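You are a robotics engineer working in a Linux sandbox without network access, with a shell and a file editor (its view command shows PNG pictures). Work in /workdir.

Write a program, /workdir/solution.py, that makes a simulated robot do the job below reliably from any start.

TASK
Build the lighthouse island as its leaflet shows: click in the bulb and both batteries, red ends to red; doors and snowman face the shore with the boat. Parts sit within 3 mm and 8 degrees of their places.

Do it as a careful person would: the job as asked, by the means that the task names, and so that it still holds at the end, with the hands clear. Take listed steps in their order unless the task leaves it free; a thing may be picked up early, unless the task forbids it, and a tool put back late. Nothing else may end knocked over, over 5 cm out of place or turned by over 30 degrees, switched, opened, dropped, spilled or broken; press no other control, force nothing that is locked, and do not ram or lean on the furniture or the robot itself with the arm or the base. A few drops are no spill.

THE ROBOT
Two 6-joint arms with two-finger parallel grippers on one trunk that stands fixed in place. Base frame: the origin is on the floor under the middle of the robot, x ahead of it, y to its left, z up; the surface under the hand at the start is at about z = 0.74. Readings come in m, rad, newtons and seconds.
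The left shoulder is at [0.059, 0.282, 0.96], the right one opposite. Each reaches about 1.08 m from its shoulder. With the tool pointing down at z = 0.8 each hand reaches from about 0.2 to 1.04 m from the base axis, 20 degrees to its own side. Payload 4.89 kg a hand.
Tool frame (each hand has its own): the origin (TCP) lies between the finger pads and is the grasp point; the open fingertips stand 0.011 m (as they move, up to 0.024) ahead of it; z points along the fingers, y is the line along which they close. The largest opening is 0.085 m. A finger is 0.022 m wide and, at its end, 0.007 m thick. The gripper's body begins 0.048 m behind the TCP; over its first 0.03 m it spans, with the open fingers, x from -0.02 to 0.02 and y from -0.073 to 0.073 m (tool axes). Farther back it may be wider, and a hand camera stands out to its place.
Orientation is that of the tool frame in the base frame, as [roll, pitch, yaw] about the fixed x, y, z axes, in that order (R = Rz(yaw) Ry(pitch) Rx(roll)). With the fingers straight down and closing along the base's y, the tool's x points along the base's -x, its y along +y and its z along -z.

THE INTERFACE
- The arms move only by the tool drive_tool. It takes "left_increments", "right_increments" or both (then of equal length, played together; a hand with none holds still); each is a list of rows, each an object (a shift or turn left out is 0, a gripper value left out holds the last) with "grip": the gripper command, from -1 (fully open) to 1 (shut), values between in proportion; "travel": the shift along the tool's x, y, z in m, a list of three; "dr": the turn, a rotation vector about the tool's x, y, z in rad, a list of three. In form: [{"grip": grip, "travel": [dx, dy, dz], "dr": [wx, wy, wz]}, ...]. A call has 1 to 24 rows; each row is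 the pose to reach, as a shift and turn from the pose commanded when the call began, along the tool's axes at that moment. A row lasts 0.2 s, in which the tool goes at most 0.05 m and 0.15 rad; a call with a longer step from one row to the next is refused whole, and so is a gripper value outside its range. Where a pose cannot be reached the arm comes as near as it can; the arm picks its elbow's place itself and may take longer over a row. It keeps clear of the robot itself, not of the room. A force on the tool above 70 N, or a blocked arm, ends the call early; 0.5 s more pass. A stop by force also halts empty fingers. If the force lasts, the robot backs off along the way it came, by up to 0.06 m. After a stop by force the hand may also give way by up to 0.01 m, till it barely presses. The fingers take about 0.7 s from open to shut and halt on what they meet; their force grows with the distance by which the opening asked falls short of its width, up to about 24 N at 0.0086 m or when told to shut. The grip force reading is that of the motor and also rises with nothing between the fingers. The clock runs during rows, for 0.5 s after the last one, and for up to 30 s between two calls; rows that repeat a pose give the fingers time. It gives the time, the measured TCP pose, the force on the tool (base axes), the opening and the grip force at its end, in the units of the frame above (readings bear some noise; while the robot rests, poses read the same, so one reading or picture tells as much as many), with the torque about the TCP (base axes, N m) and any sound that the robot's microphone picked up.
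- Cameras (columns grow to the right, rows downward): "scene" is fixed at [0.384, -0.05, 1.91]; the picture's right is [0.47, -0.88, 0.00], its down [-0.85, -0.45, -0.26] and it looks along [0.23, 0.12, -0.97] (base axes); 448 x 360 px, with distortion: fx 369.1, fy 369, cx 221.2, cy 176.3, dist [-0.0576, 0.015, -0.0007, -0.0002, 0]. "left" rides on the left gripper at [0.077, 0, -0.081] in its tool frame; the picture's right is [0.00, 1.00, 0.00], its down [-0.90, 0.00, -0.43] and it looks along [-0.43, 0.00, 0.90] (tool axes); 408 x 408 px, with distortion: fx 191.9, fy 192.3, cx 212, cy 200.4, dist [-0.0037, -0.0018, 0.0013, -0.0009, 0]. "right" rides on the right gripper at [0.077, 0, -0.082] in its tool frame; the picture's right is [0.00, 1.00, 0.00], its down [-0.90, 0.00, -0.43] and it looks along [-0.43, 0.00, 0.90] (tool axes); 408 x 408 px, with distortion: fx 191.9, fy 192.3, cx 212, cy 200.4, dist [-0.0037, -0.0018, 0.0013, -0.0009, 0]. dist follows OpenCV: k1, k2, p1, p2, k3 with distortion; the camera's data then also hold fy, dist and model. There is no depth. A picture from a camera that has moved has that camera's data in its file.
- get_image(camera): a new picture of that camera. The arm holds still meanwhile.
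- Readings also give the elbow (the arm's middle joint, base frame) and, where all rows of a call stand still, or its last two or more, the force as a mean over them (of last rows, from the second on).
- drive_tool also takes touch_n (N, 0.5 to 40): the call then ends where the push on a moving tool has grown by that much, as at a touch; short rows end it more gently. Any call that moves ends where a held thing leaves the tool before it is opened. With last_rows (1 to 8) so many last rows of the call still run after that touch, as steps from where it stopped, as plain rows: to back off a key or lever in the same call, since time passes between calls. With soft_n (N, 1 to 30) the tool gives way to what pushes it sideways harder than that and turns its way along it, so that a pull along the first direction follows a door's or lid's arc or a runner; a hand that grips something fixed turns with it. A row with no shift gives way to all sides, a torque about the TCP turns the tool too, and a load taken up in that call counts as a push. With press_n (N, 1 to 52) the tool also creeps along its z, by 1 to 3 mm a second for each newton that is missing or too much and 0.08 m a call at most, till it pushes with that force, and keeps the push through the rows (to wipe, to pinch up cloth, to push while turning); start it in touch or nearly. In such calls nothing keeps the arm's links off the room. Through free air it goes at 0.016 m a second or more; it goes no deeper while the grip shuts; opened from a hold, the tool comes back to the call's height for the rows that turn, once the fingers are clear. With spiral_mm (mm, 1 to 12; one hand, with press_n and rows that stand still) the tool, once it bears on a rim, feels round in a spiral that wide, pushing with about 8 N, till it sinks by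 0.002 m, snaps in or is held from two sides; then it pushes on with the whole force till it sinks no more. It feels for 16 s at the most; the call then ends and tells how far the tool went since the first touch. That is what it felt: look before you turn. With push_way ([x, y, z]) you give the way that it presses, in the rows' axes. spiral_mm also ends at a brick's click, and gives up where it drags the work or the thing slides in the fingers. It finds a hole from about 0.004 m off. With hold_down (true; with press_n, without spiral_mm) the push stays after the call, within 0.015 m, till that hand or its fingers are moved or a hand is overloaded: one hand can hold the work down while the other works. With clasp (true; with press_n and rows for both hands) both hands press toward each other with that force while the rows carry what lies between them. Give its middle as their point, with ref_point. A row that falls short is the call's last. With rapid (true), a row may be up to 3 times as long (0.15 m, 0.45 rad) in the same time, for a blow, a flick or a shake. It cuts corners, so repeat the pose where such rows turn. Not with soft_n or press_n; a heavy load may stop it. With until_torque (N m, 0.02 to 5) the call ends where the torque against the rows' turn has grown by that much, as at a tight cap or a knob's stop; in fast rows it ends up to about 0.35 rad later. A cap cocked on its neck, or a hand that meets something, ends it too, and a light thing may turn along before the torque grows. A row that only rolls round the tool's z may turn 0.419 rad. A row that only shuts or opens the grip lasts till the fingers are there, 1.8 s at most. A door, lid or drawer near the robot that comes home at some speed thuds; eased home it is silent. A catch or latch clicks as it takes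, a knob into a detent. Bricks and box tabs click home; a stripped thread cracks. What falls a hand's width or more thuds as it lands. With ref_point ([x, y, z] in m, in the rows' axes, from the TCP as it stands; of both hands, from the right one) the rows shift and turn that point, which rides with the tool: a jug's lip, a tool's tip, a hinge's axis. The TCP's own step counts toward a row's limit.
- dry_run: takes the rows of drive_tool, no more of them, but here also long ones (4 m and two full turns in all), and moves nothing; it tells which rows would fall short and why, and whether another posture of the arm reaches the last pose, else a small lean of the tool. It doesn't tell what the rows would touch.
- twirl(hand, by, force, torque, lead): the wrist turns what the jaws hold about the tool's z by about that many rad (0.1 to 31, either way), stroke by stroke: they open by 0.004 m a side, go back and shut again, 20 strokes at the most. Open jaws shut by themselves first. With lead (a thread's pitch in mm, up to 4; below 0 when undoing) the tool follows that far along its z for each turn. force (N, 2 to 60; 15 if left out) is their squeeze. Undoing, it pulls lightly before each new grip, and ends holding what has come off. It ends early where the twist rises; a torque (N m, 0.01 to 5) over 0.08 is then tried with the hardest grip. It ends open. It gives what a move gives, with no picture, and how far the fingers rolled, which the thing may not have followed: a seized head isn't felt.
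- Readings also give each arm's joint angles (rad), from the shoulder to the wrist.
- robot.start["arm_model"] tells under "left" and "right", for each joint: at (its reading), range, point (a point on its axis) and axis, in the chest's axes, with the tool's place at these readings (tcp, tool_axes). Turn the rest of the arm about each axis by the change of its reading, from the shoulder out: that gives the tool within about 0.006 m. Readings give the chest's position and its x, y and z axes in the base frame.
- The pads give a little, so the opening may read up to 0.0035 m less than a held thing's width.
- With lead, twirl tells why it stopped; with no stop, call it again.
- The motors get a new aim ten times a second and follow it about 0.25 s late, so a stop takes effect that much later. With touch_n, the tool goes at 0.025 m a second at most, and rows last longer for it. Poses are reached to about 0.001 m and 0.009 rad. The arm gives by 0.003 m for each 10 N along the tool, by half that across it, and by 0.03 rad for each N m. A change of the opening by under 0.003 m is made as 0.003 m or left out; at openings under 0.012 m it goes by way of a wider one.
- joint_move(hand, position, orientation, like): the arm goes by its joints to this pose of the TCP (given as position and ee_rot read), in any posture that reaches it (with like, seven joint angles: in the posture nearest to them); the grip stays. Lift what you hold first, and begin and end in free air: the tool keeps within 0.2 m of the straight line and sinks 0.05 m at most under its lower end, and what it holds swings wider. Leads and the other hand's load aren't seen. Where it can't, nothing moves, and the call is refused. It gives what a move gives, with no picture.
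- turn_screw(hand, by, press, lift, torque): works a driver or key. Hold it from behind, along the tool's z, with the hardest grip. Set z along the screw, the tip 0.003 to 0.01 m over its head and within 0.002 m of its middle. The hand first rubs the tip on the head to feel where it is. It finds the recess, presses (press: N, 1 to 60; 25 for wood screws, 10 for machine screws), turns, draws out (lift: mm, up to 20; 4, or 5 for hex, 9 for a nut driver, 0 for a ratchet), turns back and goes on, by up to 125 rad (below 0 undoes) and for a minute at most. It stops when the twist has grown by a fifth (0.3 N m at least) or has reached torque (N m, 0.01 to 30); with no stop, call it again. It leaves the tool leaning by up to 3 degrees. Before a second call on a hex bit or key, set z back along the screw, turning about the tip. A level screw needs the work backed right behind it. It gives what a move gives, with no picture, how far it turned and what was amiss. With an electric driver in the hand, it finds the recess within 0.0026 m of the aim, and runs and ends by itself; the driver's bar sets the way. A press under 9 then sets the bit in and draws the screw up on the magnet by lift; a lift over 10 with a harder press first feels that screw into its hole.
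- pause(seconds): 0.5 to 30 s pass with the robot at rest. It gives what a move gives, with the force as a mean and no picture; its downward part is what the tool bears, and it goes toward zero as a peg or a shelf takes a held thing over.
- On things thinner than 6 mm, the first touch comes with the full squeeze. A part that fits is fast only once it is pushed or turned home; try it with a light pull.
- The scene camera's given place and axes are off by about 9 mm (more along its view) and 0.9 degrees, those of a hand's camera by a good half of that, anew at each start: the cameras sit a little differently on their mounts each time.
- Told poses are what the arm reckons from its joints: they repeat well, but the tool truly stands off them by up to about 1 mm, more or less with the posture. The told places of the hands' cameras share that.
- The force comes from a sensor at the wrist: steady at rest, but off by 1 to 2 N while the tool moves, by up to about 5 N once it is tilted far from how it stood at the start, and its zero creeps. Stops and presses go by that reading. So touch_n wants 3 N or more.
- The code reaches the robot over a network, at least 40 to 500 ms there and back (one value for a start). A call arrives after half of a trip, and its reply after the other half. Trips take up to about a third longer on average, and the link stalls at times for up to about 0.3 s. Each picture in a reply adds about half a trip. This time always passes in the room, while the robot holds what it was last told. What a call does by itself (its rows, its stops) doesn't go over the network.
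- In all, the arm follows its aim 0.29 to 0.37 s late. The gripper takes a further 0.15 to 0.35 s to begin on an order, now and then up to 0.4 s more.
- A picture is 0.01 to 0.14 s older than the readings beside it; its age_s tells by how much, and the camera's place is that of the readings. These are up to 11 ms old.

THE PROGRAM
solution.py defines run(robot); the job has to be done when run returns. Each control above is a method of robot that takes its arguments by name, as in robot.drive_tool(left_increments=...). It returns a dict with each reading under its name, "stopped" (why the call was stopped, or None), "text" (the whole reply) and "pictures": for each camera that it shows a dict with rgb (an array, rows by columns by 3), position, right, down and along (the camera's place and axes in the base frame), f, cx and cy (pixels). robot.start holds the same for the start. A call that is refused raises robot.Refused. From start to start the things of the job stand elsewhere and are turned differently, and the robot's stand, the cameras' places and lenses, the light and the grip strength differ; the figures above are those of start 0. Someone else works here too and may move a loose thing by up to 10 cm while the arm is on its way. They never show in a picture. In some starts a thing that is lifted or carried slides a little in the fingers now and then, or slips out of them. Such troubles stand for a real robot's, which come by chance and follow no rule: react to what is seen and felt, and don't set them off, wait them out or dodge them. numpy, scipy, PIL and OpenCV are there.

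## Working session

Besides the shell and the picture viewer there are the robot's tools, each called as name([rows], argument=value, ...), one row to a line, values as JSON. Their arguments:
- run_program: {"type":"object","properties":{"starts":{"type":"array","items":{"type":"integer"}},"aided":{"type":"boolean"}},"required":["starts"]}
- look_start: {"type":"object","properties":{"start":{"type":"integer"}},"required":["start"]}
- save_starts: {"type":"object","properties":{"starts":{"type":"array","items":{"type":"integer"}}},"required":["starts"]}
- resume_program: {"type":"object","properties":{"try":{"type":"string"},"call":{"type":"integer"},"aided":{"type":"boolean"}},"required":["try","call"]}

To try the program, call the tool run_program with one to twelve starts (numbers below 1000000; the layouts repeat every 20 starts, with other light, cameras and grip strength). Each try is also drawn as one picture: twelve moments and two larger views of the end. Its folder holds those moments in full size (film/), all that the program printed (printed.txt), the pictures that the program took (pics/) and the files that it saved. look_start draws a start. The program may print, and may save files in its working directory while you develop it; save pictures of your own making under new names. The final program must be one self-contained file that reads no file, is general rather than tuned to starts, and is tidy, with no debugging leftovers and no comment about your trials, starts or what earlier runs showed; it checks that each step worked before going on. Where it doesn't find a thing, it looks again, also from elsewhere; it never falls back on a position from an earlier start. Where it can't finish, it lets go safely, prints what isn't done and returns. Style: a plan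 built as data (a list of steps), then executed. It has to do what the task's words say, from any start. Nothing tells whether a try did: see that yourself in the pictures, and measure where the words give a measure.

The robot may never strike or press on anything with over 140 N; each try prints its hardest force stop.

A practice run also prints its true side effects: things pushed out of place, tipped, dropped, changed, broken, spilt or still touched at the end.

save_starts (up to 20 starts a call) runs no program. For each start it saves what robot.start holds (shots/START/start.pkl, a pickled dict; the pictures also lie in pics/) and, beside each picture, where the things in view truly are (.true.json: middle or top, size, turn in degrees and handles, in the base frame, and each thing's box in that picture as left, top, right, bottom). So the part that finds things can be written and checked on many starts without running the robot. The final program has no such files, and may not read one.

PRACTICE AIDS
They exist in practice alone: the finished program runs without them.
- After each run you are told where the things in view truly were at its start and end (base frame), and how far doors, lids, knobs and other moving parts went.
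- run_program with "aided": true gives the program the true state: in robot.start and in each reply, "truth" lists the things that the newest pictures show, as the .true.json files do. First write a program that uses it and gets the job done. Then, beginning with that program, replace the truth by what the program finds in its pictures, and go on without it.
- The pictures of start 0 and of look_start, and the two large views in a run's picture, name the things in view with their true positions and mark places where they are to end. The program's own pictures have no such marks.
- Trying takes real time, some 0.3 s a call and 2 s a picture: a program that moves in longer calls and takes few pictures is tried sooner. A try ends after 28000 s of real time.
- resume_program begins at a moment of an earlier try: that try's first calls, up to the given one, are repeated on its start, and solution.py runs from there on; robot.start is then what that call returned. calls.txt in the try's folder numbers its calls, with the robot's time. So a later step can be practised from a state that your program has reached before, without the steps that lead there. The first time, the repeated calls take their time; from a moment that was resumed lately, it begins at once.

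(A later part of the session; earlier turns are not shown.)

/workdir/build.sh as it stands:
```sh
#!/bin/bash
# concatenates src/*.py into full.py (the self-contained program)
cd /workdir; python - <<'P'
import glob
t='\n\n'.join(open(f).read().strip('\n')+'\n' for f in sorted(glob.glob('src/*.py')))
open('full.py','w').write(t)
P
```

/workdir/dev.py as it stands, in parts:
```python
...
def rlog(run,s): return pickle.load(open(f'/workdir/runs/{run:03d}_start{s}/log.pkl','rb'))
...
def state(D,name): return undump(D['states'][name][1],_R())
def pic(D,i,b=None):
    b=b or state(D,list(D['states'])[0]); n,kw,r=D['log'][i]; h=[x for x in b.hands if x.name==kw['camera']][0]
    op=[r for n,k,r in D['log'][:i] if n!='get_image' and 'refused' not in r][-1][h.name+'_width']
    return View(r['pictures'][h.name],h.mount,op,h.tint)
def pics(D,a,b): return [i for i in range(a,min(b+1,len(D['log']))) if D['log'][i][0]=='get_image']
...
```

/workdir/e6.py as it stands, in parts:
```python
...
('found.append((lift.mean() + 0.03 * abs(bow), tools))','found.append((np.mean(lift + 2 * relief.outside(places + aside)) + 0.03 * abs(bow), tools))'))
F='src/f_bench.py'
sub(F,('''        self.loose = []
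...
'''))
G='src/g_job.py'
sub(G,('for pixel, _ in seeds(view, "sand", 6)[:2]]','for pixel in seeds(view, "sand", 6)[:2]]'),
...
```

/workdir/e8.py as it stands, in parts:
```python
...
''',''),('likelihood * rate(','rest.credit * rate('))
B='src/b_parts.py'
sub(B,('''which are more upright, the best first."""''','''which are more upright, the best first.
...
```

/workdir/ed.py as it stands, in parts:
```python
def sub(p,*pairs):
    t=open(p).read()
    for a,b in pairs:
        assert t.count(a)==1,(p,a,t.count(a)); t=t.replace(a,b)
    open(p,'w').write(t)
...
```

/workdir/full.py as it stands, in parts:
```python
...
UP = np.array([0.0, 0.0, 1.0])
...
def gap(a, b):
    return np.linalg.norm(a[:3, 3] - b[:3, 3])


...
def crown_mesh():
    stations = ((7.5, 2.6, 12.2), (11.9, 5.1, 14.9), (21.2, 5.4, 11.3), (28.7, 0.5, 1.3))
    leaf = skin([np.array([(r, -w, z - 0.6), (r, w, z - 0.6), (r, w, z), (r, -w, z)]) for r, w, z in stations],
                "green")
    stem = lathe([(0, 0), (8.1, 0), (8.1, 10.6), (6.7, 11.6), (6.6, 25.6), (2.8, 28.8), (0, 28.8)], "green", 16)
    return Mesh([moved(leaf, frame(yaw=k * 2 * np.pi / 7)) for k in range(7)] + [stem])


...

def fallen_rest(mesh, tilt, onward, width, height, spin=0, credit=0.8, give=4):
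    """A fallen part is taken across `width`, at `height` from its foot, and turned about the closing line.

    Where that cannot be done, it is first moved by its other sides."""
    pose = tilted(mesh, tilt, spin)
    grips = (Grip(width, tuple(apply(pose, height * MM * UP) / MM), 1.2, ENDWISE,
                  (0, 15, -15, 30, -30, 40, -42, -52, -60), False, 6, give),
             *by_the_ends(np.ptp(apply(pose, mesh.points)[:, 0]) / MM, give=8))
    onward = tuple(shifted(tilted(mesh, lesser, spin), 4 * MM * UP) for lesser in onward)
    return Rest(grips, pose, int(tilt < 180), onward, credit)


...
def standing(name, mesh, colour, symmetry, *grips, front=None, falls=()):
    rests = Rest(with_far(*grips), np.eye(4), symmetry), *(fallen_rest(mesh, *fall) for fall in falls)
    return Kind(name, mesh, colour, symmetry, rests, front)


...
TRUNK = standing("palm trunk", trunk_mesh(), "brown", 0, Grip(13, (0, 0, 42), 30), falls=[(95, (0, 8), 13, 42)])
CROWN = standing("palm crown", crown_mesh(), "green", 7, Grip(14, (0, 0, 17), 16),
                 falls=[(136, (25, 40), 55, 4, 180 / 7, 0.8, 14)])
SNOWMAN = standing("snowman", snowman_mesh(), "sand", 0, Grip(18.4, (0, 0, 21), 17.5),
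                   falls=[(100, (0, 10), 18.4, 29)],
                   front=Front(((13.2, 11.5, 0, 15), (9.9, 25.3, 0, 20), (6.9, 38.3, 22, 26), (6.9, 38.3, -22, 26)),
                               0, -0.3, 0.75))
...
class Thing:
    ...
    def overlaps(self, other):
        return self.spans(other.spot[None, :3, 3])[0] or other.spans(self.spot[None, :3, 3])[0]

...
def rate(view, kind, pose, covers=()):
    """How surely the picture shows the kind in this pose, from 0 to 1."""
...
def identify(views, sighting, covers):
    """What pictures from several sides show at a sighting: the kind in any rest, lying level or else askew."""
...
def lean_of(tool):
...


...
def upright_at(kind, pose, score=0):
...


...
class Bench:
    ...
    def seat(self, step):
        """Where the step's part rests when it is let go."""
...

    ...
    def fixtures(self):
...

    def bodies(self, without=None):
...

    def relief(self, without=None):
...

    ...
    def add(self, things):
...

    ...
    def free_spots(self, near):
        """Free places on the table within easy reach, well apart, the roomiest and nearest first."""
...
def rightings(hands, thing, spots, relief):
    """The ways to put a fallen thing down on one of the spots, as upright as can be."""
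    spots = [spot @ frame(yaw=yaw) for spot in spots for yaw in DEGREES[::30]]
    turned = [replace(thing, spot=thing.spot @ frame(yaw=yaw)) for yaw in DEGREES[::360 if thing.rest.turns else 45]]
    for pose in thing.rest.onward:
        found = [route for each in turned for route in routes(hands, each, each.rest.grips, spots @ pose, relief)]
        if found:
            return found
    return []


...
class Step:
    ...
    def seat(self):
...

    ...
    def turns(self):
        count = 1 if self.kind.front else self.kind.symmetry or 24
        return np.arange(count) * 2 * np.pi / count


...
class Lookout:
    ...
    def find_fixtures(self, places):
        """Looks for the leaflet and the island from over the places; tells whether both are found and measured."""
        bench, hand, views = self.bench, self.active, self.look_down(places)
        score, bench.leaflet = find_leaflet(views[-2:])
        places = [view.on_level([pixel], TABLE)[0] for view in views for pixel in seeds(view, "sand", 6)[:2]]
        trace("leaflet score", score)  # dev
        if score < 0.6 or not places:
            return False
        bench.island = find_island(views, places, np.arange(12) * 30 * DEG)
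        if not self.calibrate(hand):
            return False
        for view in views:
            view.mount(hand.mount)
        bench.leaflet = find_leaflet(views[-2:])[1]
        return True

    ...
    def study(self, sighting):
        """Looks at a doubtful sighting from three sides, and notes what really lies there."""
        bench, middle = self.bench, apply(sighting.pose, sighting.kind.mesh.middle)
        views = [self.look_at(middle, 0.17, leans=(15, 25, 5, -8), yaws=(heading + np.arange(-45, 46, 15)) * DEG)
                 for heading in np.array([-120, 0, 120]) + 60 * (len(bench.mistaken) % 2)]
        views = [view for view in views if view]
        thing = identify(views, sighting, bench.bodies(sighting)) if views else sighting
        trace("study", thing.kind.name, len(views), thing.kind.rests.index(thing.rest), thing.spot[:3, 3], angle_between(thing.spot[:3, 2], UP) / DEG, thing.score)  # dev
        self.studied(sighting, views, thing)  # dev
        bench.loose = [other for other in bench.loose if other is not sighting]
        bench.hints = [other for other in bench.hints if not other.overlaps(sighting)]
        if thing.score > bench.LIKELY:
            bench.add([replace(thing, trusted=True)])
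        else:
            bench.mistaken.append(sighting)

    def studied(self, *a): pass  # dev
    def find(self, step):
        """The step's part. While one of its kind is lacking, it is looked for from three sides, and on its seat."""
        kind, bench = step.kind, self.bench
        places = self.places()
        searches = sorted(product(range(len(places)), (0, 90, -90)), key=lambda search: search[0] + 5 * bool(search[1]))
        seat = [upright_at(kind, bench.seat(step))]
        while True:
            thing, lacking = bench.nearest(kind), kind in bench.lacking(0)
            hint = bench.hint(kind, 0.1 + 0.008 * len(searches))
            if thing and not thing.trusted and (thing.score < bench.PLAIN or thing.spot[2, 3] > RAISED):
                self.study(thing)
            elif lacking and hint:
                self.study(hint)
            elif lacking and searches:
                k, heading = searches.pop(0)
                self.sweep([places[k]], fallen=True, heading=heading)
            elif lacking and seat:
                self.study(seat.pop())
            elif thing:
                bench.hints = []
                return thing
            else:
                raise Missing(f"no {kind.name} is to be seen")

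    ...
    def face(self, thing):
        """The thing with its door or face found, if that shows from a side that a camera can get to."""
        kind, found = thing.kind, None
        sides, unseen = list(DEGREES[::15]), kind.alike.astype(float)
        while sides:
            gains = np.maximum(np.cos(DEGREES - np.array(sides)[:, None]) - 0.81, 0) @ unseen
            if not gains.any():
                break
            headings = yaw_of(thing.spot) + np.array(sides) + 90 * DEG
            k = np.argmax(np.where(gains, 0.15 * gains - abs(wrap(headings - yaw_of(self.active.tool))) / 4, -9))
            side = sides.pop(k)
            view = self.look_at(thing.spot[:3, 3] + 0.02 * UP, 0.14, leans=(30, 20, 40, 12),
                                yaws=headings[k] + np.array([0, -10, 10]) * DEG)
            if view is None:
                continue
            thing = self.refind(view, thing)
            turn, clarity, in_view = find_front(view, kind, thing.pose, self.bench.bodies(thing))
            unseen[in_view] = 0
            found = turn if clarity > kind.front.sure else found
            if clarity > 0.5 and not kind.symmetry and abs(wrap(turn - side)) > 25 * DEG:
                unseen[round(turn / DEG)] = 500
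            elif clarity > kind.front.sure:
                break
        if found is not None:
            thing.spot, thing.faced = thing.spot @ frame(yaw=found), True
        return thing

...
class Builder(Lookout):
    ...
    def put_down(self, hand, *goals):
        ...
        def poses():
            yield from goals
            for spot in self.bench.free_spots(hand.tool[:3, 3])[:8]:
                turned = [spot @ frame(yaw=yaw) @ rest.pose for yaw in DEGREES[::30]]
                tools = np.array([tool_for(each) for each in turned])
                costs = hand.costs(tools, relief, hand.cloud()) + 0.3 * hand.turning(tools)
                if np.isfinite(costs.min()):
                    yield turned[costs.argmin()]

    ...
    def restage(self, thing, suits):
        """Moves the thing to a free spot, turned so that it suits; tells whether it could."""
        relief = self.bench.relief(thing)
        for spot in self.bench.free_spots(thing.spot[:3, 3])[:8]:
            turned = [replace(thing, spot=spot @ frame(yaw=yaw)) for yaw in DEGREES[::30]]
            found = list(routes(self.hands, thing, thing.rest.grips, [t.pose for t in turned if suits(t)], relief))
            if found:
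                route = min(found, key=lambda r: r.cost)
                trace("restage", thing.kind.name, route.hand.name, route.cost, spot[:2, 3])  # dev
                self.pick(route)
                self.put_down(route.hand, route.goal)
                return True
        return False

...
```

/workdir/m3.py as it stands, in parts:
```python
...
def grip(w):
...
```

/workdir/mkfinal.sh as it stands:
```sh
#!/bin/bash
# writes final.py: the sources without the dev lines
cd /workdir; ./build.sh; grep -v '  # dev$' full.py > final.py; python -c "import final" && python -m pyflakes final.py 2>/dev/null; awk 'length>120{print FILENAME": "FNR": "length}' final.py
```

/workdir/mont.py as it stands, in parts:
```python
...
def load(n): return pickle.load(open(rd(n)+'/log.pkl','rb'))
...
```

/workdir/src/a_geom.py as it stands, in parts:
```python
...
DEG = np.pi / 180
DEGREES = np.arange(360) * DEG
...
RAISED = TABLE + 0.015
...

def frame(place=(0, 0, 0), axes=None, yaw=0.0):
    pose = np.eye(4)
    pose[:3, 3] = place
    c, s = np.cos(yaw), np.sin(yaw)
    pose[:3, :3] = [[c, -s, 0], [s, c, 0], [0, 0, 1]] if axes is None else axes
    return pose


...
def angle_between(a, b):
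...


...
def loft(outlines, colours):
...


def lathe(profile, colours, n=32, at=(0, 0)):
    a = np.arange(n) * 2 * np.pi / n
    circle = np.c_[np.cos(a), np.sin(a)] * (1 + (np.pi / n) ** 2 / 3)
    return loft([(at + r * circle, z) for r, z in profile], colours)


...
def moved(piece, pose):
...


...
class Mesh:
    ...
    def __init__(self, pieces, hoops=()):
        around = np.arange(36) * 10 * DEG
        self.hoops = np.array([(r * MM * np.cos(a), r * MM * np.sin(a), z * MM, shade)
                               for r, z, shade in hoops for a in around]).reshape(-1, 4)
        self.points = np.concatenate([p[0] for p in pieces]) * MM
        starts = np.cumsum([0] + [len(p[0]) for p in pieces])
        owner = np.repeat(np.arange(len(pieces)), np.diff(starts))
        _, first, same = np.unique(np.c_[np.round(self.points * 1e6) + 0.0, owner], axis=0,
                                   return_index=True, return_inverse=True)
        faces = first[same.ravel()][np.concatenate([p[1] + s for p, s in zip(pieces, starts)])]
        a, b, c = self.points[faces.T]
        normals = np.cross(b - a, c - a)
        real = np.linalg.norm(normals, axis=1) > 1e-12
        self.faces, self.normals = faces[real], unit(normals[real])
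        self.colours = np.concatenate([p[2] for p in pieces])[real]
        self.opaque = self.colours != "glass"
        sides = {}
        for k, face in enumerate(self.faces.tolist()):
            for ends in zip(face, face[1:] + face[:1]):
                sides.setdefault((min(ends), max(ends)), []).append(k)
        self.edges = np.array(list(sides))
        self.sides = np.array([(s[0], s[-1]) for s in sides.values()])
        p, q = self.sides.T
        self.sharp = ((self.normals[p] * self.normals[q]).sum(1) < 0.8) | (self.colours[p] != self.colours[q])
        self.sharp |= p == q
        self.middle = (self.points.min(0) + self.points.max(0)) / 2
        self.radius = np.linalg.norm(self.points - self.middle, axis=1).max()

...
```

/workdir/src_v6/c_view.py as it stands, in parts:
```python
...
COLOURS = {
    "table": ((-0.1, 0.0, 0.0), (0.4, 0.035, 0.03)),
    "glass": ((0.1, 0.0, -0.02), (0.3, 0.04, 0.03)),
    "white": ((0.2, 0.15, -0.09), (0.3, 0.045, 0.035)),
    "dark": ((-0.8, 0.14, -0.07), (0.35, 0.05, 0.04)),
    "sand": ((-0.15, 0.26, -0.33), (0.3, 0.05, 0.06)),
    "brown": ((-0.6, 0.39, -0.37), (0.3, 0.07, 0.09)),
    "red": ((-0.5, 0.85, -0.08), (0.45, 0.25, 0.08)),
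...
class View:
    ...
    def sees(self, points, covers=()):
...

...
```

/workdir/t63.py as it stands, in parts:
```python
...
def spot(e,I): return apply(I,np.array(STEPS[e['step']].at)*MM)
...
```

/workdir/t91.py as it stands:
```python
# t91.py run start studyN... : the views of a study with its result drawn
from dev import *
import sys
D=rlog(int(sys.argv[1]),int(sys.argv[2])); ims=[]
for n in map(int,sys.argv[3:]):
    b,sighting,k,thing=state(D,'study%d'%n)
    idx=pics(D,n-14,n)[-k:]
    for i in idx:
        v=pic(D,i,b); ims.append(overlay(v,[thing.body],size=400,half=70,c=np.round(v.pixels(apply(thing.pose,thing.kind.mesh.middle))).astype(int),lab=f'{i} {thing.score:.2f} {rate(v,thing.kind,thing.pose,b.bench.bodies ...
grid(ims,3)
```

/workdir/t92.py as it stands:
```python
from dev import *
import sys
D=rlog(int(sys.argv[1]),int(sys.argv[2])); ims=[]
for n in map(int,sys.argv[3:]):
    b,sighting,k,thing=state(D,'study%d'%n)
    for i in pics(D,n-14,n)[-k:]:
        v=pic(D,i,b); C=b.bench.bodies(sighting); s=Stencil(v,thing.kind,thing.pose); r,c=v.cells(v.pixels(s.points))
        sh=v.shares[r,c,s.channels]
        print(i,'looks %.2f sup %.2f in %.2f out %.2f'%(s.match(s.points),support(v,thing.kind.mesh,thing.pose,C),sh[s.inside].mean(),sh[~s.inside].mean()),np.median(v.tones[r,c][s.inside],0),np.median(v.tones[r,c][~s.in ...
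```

```bash
cd /workdir && cat > t94.py <<'EOF'
from dev import *
import sys,full
res={}
for d in sorted(glob.glob('runs/03[135]_start*')):
    try: D=pickle.load(open(d+'/log.pkl','rb'))
    except Exception as e: continue
    b=state(D,'back battery')
    for name,br in (('old',((-0.6, 0.39, -0.37), (0.3, 0.07, 0.09))),('new',((-0.62, 0.4, -0.37), (0.3, 0.055, 0.09)))):
        full.COLOURS['brown']=br
        V=[pic(D,i,b) for i in pics(D,8,48)]
        for t in b.bench.loose:
            if t.kind in (TRUNK,SNOWMAN):
                sc=[rate(v,t.kind,t.pose,b.bench.fixtures()) for v in V[4:10]+V[14:] if v.sees(t.spot[None,:3,3]+0.008*UP,b.bench.fixtures())[0] and gap(v.pose,t.spot)<0.5]
                res.setdefault((t.kind.name,name),[]).append(max(sc))
for k,v in res.items(): print(k,np.percentile(v,[0,5,25,50,100]).round(2))
EOF
python t94.py; cat > e9.py <<'EOF'
from ed import *
sub('src/c_view.py',('''((-0.6, 0.39, -0.37), (0.3, 0.07, 0.09))''','''((-0.62, 0.4, -0.37), (0.3, 0.055, 0.09))'''))
EOF
python e9.py; ./build.sh; python t92.py 35 223 373 383 393; python t91.py 35 225 486 494
```

```text
('palm trunk', 'old') [0.35 0.57 0.62 0.66 0.73]
('snowman', 'old') [0.47 0.52 0.56 0.59 0.65]
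('palm trunk', 'new') [0.33 0.54 0.6  0.63 0.72]
('snowman', 'new') [0.49 0.53 0.58 0.6  0.66]
369 looks 0.55 sup 0.53 in 0.82 out 0.09 [-0.525  0.431 -0.41 ] [-0.186  0.271 -0.342]
371 looks 0.54 sup 0.54 in 0.82 out 0.13 [-0.489  0.436 -0.422] [-0.299  0.266 -0.342]
373 looks 0.58 sup 0.59 in 0.82 out 0.12 [-0.405  0.418 -0.393] [-0.394  0.268 -0.343]
379 looks 0.55 sup 0.48 in 0.83 out 0.12 [-0.555  0.436 -0.426] [-0.372  0.265 -0.342]
381 looks 0.49 sup 0.51 in 0.85 out 0.13 [-0.594  0.433 -0.427] [-0.375  0.264 -0.344]
383 looks 0.61 sup 0.61 in 0.85 out 0.13 [-0.562  0.421 -0.383] [-0.478  0.267 -0.343]
389 looks 0.55 sup 0.63 in 0.79 out 0.08 [-0.612  0.437 -0.424] [-0.252  0.266 -0.338]
391 looks 0.57 sup 0.64 in 0.82 out 0.12 [-0.534  0.434 -0.434] [-0.307  0.268 -0.343]
393 looks 0.57 sup 0.52 in 0.84 out 0.14 [-0.521  0.427 -0.406] [-0.478  0.265 -0.341]Traceback (most recent call last):
  File "/workdir/t91.py", line 6, in <module>
    b,sighting,k,thing=state(D,'study%d'%n)
                       ~~~~~^^^^^^^^^^^^^^^
  File "/workdir/dev.py", line 45, in state
    def state(D,name): return undump(D['states'][name][1],_R())
                                     ~~~~~~~~~~~^^^^^^
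KeyError: 'study486'
```

```bash
cd /workdir && python - <<'EOF'
import pickle
D=pickle.load(open('runs/035_start225/log.pkl','rb')); print([k for k in D['states'] if k.startswith('study')])
EOF
```

```text
['study74', 'study94', 'study243', 'study268', 'study356', 'study391', 'study437', 'study470', 'study488', 'study496', 'study504', 'study580', 'study621', 'study629', 'study637', 'study723', 'study754', 'study849', 'study884']
```

```bash
cd /workdir && python t91.py 35 225 488 496
```

```text
(no output)
```

View /workdir/v/a.png

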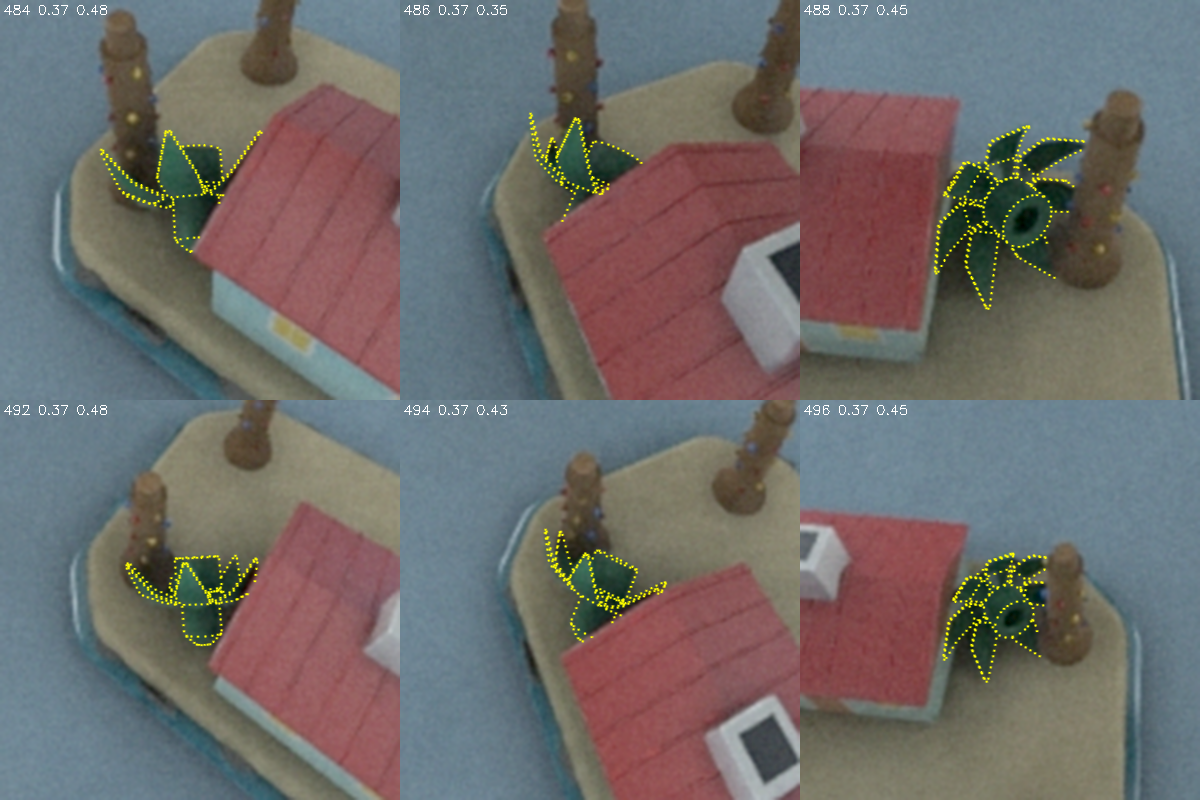

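```bash
cd /workdir && cat > e9.py <<'EOF'
from ed import *
sub('src/b_parts.py',('''def fallen_rest(mesh, tilt, onward, width,''','''def fallen_rest(mesh, symmetry, tilt, onward, width,'''),
('''int(tilt < 180), onward''','''1 if tilt < 180 else symmetry, onward'''),
('''fallen_rest(mesh, *fall)''','''fallen_rest(mesh, symmetry, *fall)'''),
('''falls=[(136, (25, 40), 55, 4, 180 / 7, 0.8, 14)])''','''falls=[(136, (25, 40), 55, 4, 180 / 7, 0.8, 14), (180, (136, 150), 16.2, 2)])'''))
sub('src/f_bench.py',('''    turned = [replace(thing, spot=thing.spot @ frame(yaw=yaw)) for yaw in DEGREES[::360 if thing.rest.turns else 45]]
''','''    turned = [replace(thing, spot=thing.spot @ frame(yaw=yaw)) for yaw in circle(thing.rest.turns or 8)]
'''),('''for spot in spots for yaw in DEGREES[::30]]''','''for spot in spots for yaw in circle(12)]'''))
sub('src/a_geom.py',('''def frame(place''','''def circle(count):
    """So many angles, evenly all round."""
    return np.arange(count) * 2 * np.pi / count


def frame(place'''),('''    a = np.arange(n) * 2 * np.pi / n
    circle = np.c_[np.cos(a), np.sin(a)] * (1 + (np.pi / n) ** 2 / 3)
    return loft([(at + r * circle, z) for r, z in profile], colours)''','''    rim = np.c_[np.cos(circle(n)), np.sin(circle(n))] * (1 + (np.pi / n) ** 2 / 3)
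    return loft([(at + r * rim, z) for r, z in profile], colours)'''),
('''        around = np.arange(36) * 10 * DEG
''',''),('''for a in around]''','''for a in circle(36)]'''))
sub('src/b_parts.py',('''[moved(leaf, frame(yaw=k * 2 * np.pi / 7)) for k in range(7)]''','''[moved(leaf, frame(yaw=yaw)) for yaw in circle(7)]'''))
sub('src/g_job.py',('''        count = 1 if self.kind.front else self.kind.symmetry or 24
        return np.arange(count) * 2 * np.pi / count
''','''        return circle(1 if self.kind.front else self.kind.symmetry or 24)
'''),('''np.arange(12) * 30 * DEG)''','''circle(12))'''),('''@ rest.pose for yaw in DEGREES[::30]]''','''@ rest.pose for yaw in circle(12)]'''),
('''frame(yaw=yaw)) for yaw in DEGREES[::30]]''','''frame(yaw=yaw)) for yaw in circle(12)]'''),('''list(DEGREES[::15])''','''list(circle(24))'''),
('''        """Looks at a doubtful sighting from three sides, and notes what really lies there."""''','''        """Looks at a doubtful sighting from three sides, and notes and tells what really lies there."""'''),
('''            bench.mistaken.append(sighting)
''','''            bench.mistaken.append(sighting)
        return thing
'''),
('''        """The step's part. While one of its kind is lacking, it is looked for from three sides, and on its seat."""
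''','''        """The step's part. While one of its kind is lacking, it is looked for from three sides, and on its seat.

        If that is in vain, the least faint of the things that were studied is taken for it."""
'''),
('''        seat = [upright_at(kind, bench.seat(step))]
''','''        seat, studied = [upright_at(kind, bench.seat(step))], []
'''),
('''            if thing and not thing.trusted and (thing.score < bench.PLAIN or thing.spot[2, 3] > RAISED):
                self.study(thing)
            elif lacking and hint:
                self.study(hint)
''','''            faint = max((t for t in studied if 0.26 < t.score <= bench.LIKELY), key=lambda t: t.merit, default=None)
            if thing and not thing.trusted and (thing.score < bench.PLAIN or thing.spot[2, 3] > RAISED):
                studied.append(self.study(thing))
            elif lacking and hint:
                studied.append(self.study(hint))
'''),
('''                self.study(seat.pop())
''','''                studied.append(self.study(seat.pop()))
            elif lacking and faint:
                studied.remove(faint)
                bench.add([replace(faint, trusted=True)])
'''))
EOF
python e9.py; ./build.sh; grep -n "circle" full.py | wc -l; cat > t95.py <<'EOF'
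# re-identify a study and plan
from dev import *
import sys,time
D=rlog(int(sys.argv[1]),int(sys.argv[2]))
for n in map(int,sys.argv[3:]):
    b,sighting,k,old=state(D,'study%d'%n); V=[pic(D,i,b) for i in pics(D,n-14,n)[-k:]]; t0=time.time()
    t=identify(V,sighting,b.bench.bodies(sighting))
    print(n,[(x.kind.rests.index(x.rest),round(angle_between(x.spot[:3,2],UP)/DEG),round(x.score,2)) for x in identify.found],'->',t.kind.rests.index(t.rest),round(t.score,2),round(time.time()-t0,1))
    for x in identify.found:
        if x.score<0.3: continue
        bench=b.bench; bench.loose=[o for o in bench.loose if not o.overlaps(x)]; R=bench.relief(x); spots=bench.free_spots(x.spot[:3,3])[:3]
        r=rightings(b.hands,x,spots,R); print('   ',x.kind.rests.index(x.rest),[(q.hand.name,round(q.cost,1),q.grip.width,round(lean_of(q.grasp)/DEG),q.slack) for q in sorted(r,key=lambda q:q.cost)[:3]])
EOF
cat devlog.py | head -50; python t95.py 35 225 488 496 621 629
```

```text
11
# development only: records every reply of the robot, and the builder's state at each step
import pickle,time,io,traceback,sys
import full
class Logged:
    def __init__(s,robot):
        s.r=robot; s.start=robot.start; s.Refused=robot.Refused; s.log=[('start',{},robot.start)]; s.t0=time.time()
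    def __getattr__(s,name):
        f=getattr(s.r,name)
        def call(**kw):
            try: r=f(**kw)
            except s.Refused as e: s.log.append((name,kw,{'refused':str(e)})); raise
            s.log.append((name,kw,r))
            if name=='get_image': full.TRACE.append('    [pic %d %s]'%(len(s.log)-1,kw['camera']))
            return r
        return call
    def save(s,**extra):
        pickle.dump(dict(log=s.log,wall=(s.t0,time.time()),**extra),open('log.pkl','wb'))
        open('trace.txt','w').write('\n'.join(full.TRACE)+'\n')
def registry():
    R={}
    for n,k in vars(full).items():
        if isinstance(k,full.Kind):
            R["K"+n]=k; R["M"+n]=k.mesh
            for i,r in enumerate(k.rests): R['R%s%d'%(n,i)]=r
    for s in full.PLAN: R['S'+s.name]=s
    return R
def dump(b,what=None):
    R={id(v):k for k,v in registry().items()}; R[id(b.hands[0].robot)]='robot'; f=io.BytesIO()
    class P(pickle.Pickler):
        def persistent_id(s,o): return R.get(id(o))
    P(f).dump(what or b); return f.getvalue()
def undump(data,robot):
    R=registry(); R['robot']=robot
    class U(pickle.Unpickler):
        def persistent_load(s,k): return R[k]
    return U(io.BytesIO(data)).load()
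488 [(0, 0, np.float64(0.2)), (0, 18, np.float64(0.19)), (1, 27, np.float64(0.37)), (2, 40, np.float64(0.18))] -> 1 0.37 9.2
    1 []
496 [(0, 0, np.float64(0.21)), (0, 28, np.float64(0.2)), (1, 39, np.float64(0.37)), (2, 68, np.float64(0.38))] -> 1 0.37 7.8
    1 []
    2 []
621 [(0, 0, np.float64(0.2)), (0, 7, np.float64(0.18)), (1, 27, np.float64(0.38)), (2, 69, np.float64(0.38))] -> 1 0.38 7.1
    1 []
    2 []
629 [(0, 0, np.float64(0.19)), (0, 8, np.float64(0.23)), (1, 28, np.float64(0.39)), (2, 69, np.float64(0.38))] -> 1 0.39 7.9
    1 []
    2 []
```

```bash
cd /workdir && cat > e9.py <<'EOF'
from ed import *
sub('src/b_parts.py',('''def fallen_rest(mesh, symmetry, tilt, onward, width,''','''def fallen_rest(mesh, tilt, onward, width,'''),
('''1 if tilt < 180 else symmetry, onward''','''int(tilt < 180), onward'''),
('''fallen_rest(mesh, symmetry, *fall)''','''fallen_rest(mesh, *fall)'''),
(''', (180, (136, 150), 16.2, 2)])''','''])'''))
EOF
python e9.py; ./build.sh; ./mkfinal.sh; python lint.py; python t95.py 35 223 373 383 393;  . ./seg.sh; seg 35 221 625 720 | grep -v "^lag" | cut -c1-130 | head -60
```

```text
unused def run
373 [(1, 0, np.float64(0.34)), (0, 28, np.float64(0.21)), (1, 9, np.float64(0.38))] -> 1 0.34 5.3
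    1 []
    1 []
383 [(1, 0, np.float64(0.33)), (0, 55, np.float64(0.23)), (1, 8, np.float64(0.39))] -> 1 0.33 5.3
    1 []
    1 []
393 [(1, 0, np.float64(0.38)), (0, 53, np.float64(0.28)), (1, 1, np.float64(0.41))] -> 1 0.38 5.2
    1 []
    1 []
#627r load 0.74
island [-1.44 -1.8 ] 0.07 0.63
DROP snowman [-1.64 8.3 24.05]
PRINT snowman: the snowman slipped out of the fingers
TROUBLE the snowman slipped out of the fingers
#634r #636r #638r #640r study snowman 3 1 [0.43 0.02 0.74] 0. 0.3
#642r #644r #646r study snowman 3 0 [0.44 0.04 0.77] 0.39 0.47
thing 0 [0.44 0.04 0.77] 0.47
#648r refind snowman 0.33 [ 1. -1.57] 0.
front snowman 1.07 -1.14 0.82
#650r refind snowman 0.36 [-0.72 -0.38] 0.
front snowman 1.24 -1.84 0.98
route right 3.06 92.03 30. 0. 14.
#652r refind snowman 0.39 [-0.15 0.21] 0.
gripped snowman 17.9 [-0.01 -0. -0.15] [-0.2 -0.8 -2.9]
#655r held [-0.59 0.18 -0. ] 0.59
#657r load 0.74
island [ 0.01 -0.31] -0.11 0.59
#660r load 0.73
set snowman 0 10.15 [-0.23 0.34] [ 0. -0.7 -2.1] True False 30.12 [0. 0.]
#663r load 0.74
set snowman 1 8.39 [ 0.03 -0.42] [-0.2 -0.9 -2.7] True False 30.12 [-1.3 0. ]
#666r load 0.77
set snowman 2 10.15 [ 0.03 -0.31] [-0.1 -0.7 -2. ] True False 30.12 [1.3 0. ]
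#669r load 0.75
set snowman 3 10.39 [ 0.05 -0.17] [ 0.1 -0.6 -1.8] True False 30.12 [0. 1.2]
#672r load 0.72
set snowman 4 10.3 [ 0.39 -0.16] [-0.1 -0.7 -1.8] True False 30.12 [ 0. -1.2]
#674r load 0.69
island [0.04 0.12] 0.05 0.59
#677r load 0.59
set snowman 0 1.3 [0.35 0.29] [-0.8 -0.4 -2.4] True False 30.12 [-2.6 0. ]
#680r island [-0.08 -0.05] 0.07 0.66
check snowman [0.45 0.34 0. 0. 0. ] 0.69
front snowman 1.21 -0.82 0.97
== boat 680
thing 0 [ 0.77 -0.27 0.74] 0.48
route right 5.62 -5.81 -10. 0. 14.
#682r refind boat 0.66 [ 0.87 -0.42] -0.13
gripped boat 25.4 [ 0.4 -0.1 -0.38] [ 0.5 -0.4 -0.3]
#685r held [ 0.16 -0.08 -0.26] 0.59
#687r load 0.52
island [0.77 0.07] -0.07 0.84
#690r load 0.51
set boat 0 3.87 [0.2 0.02] [0.5 0.2 0.1] True False -10.16 [0. 0.]
#693r load 0.52
set boat 1 0.87 [0.19 0.9 ] [ 0.6 0. -1.2] True False -10.16 [0. 1.2]
#696r island [-0.06 0.17] -0.06 0.74
check boat [ 0.33 -0.17 0. 0. 0.41] 0.8
== roof 696
#699l check roof [-1.32 -0.59 0. 0. 0.08] 0.83
== dome 699
#701l check dome [0.02 0.34 0. 0. 0. ] 0.78
== back palm crown 701
#703l check back palm crown [1.93 0.81 0. 0. 0.05] 0.77
== front palm crown 703
#705l check front palm crown [1.58 3.06 0. 0. 0.2 ] 0.74
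#707l check front palm crown [1.17 3.02 0. 0. 0.36] 0.77
PRINT front palm crown: the front palm crown is out of place
TROUBLE the front palm crown is out of place
```

```bash
cd /workdir && cat mode.txt && ls && wc -l src/*.py && ./build.sh && ./mkfinal.sh && python lint.py
```

```text
job 7 seat
P_base.pkl
P_base2.pkl
__pycache__
an1.py
an2.py
ba.py
build.sh
c1.log
c2.log
col.py
core.py
cr.py
dev.py
dev_main.py
devlog.py
dr.sh
drops.txt
e1.py
e2.py
e3.py
e4.py
e5.py
e6.py
e7.py
e8.py
e9.py
ed.py
ev.sh
final.py
final_v1.py
final_v2.py
final_v3.py
final_v4.py
full.py
geo.py
held.py
holds_16_0.pkl
holds_16_4.pkl
isl_28_62.pkl
isl_28_63.pkl
isl_28_65.pkl
isl_28_67.pkl
isl_28_69.pkl
isl_28_70.pkl
isl_28_72.pkl
isl_28_73.pkl
lib.py
lint.py
m113.pkl
m2.py
m3.py
m4.py
m5.py
m_base.py
m_parts.py
meas.py
mkfinal.sh
mode.txt
mont.py
p66.npy
pics
rect.py
replay.py
rim.npy
runs
seg.sh
sh.py
shots
solution.py
src
src_v1
src_v2
src_v3
src_v4
src_v5
src_v6
start0
t1.py
t10.py
t11.py
t2.py
t20.py
t21.py
t22.pkl
t22.py
t23.py
t24.py
t25.py
t26.py
t27.py
t28.py
t29.py
t3.py
t30.py
t31.py
t32.py
t33.py
t34.py
t35.py
t36.py
t37.py
t38.py
t39.py
t4.py
t40.py
t41.py
t42.py
t43.py
t44.py
t45.py
t46.py
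t47.py
t48.py
t49.py
t5.py
t50.py
t51.py
t52.py
t53.py
t54.py
t6.py
t60.py
t61.py
t62.py
t63.py
t64.py
t65.py
t66.py
t67.py
t68.py
t69.py
t7.py
t70.py
t71.py
t72.py
t73.py
t8.py
t80.py
t81.py
t82.py
t83.py
t84.py
t85.py
t86.py
t87.py
t88.py
t89.py
t9.py
t90.py
t91.py
t92.py
t93.py
t94.py
t95.py
tb.sh
tr.py
tt.sh
v
vb.py
   215 src/a_geom.py
   280 src/b_parts.py
   272 src/c_view.py
   307 src/d_find.py
   332 src/e_arm.py
   210 src/f_bench.py
   664 src/g_job.py
  2280 total
unused def run
```

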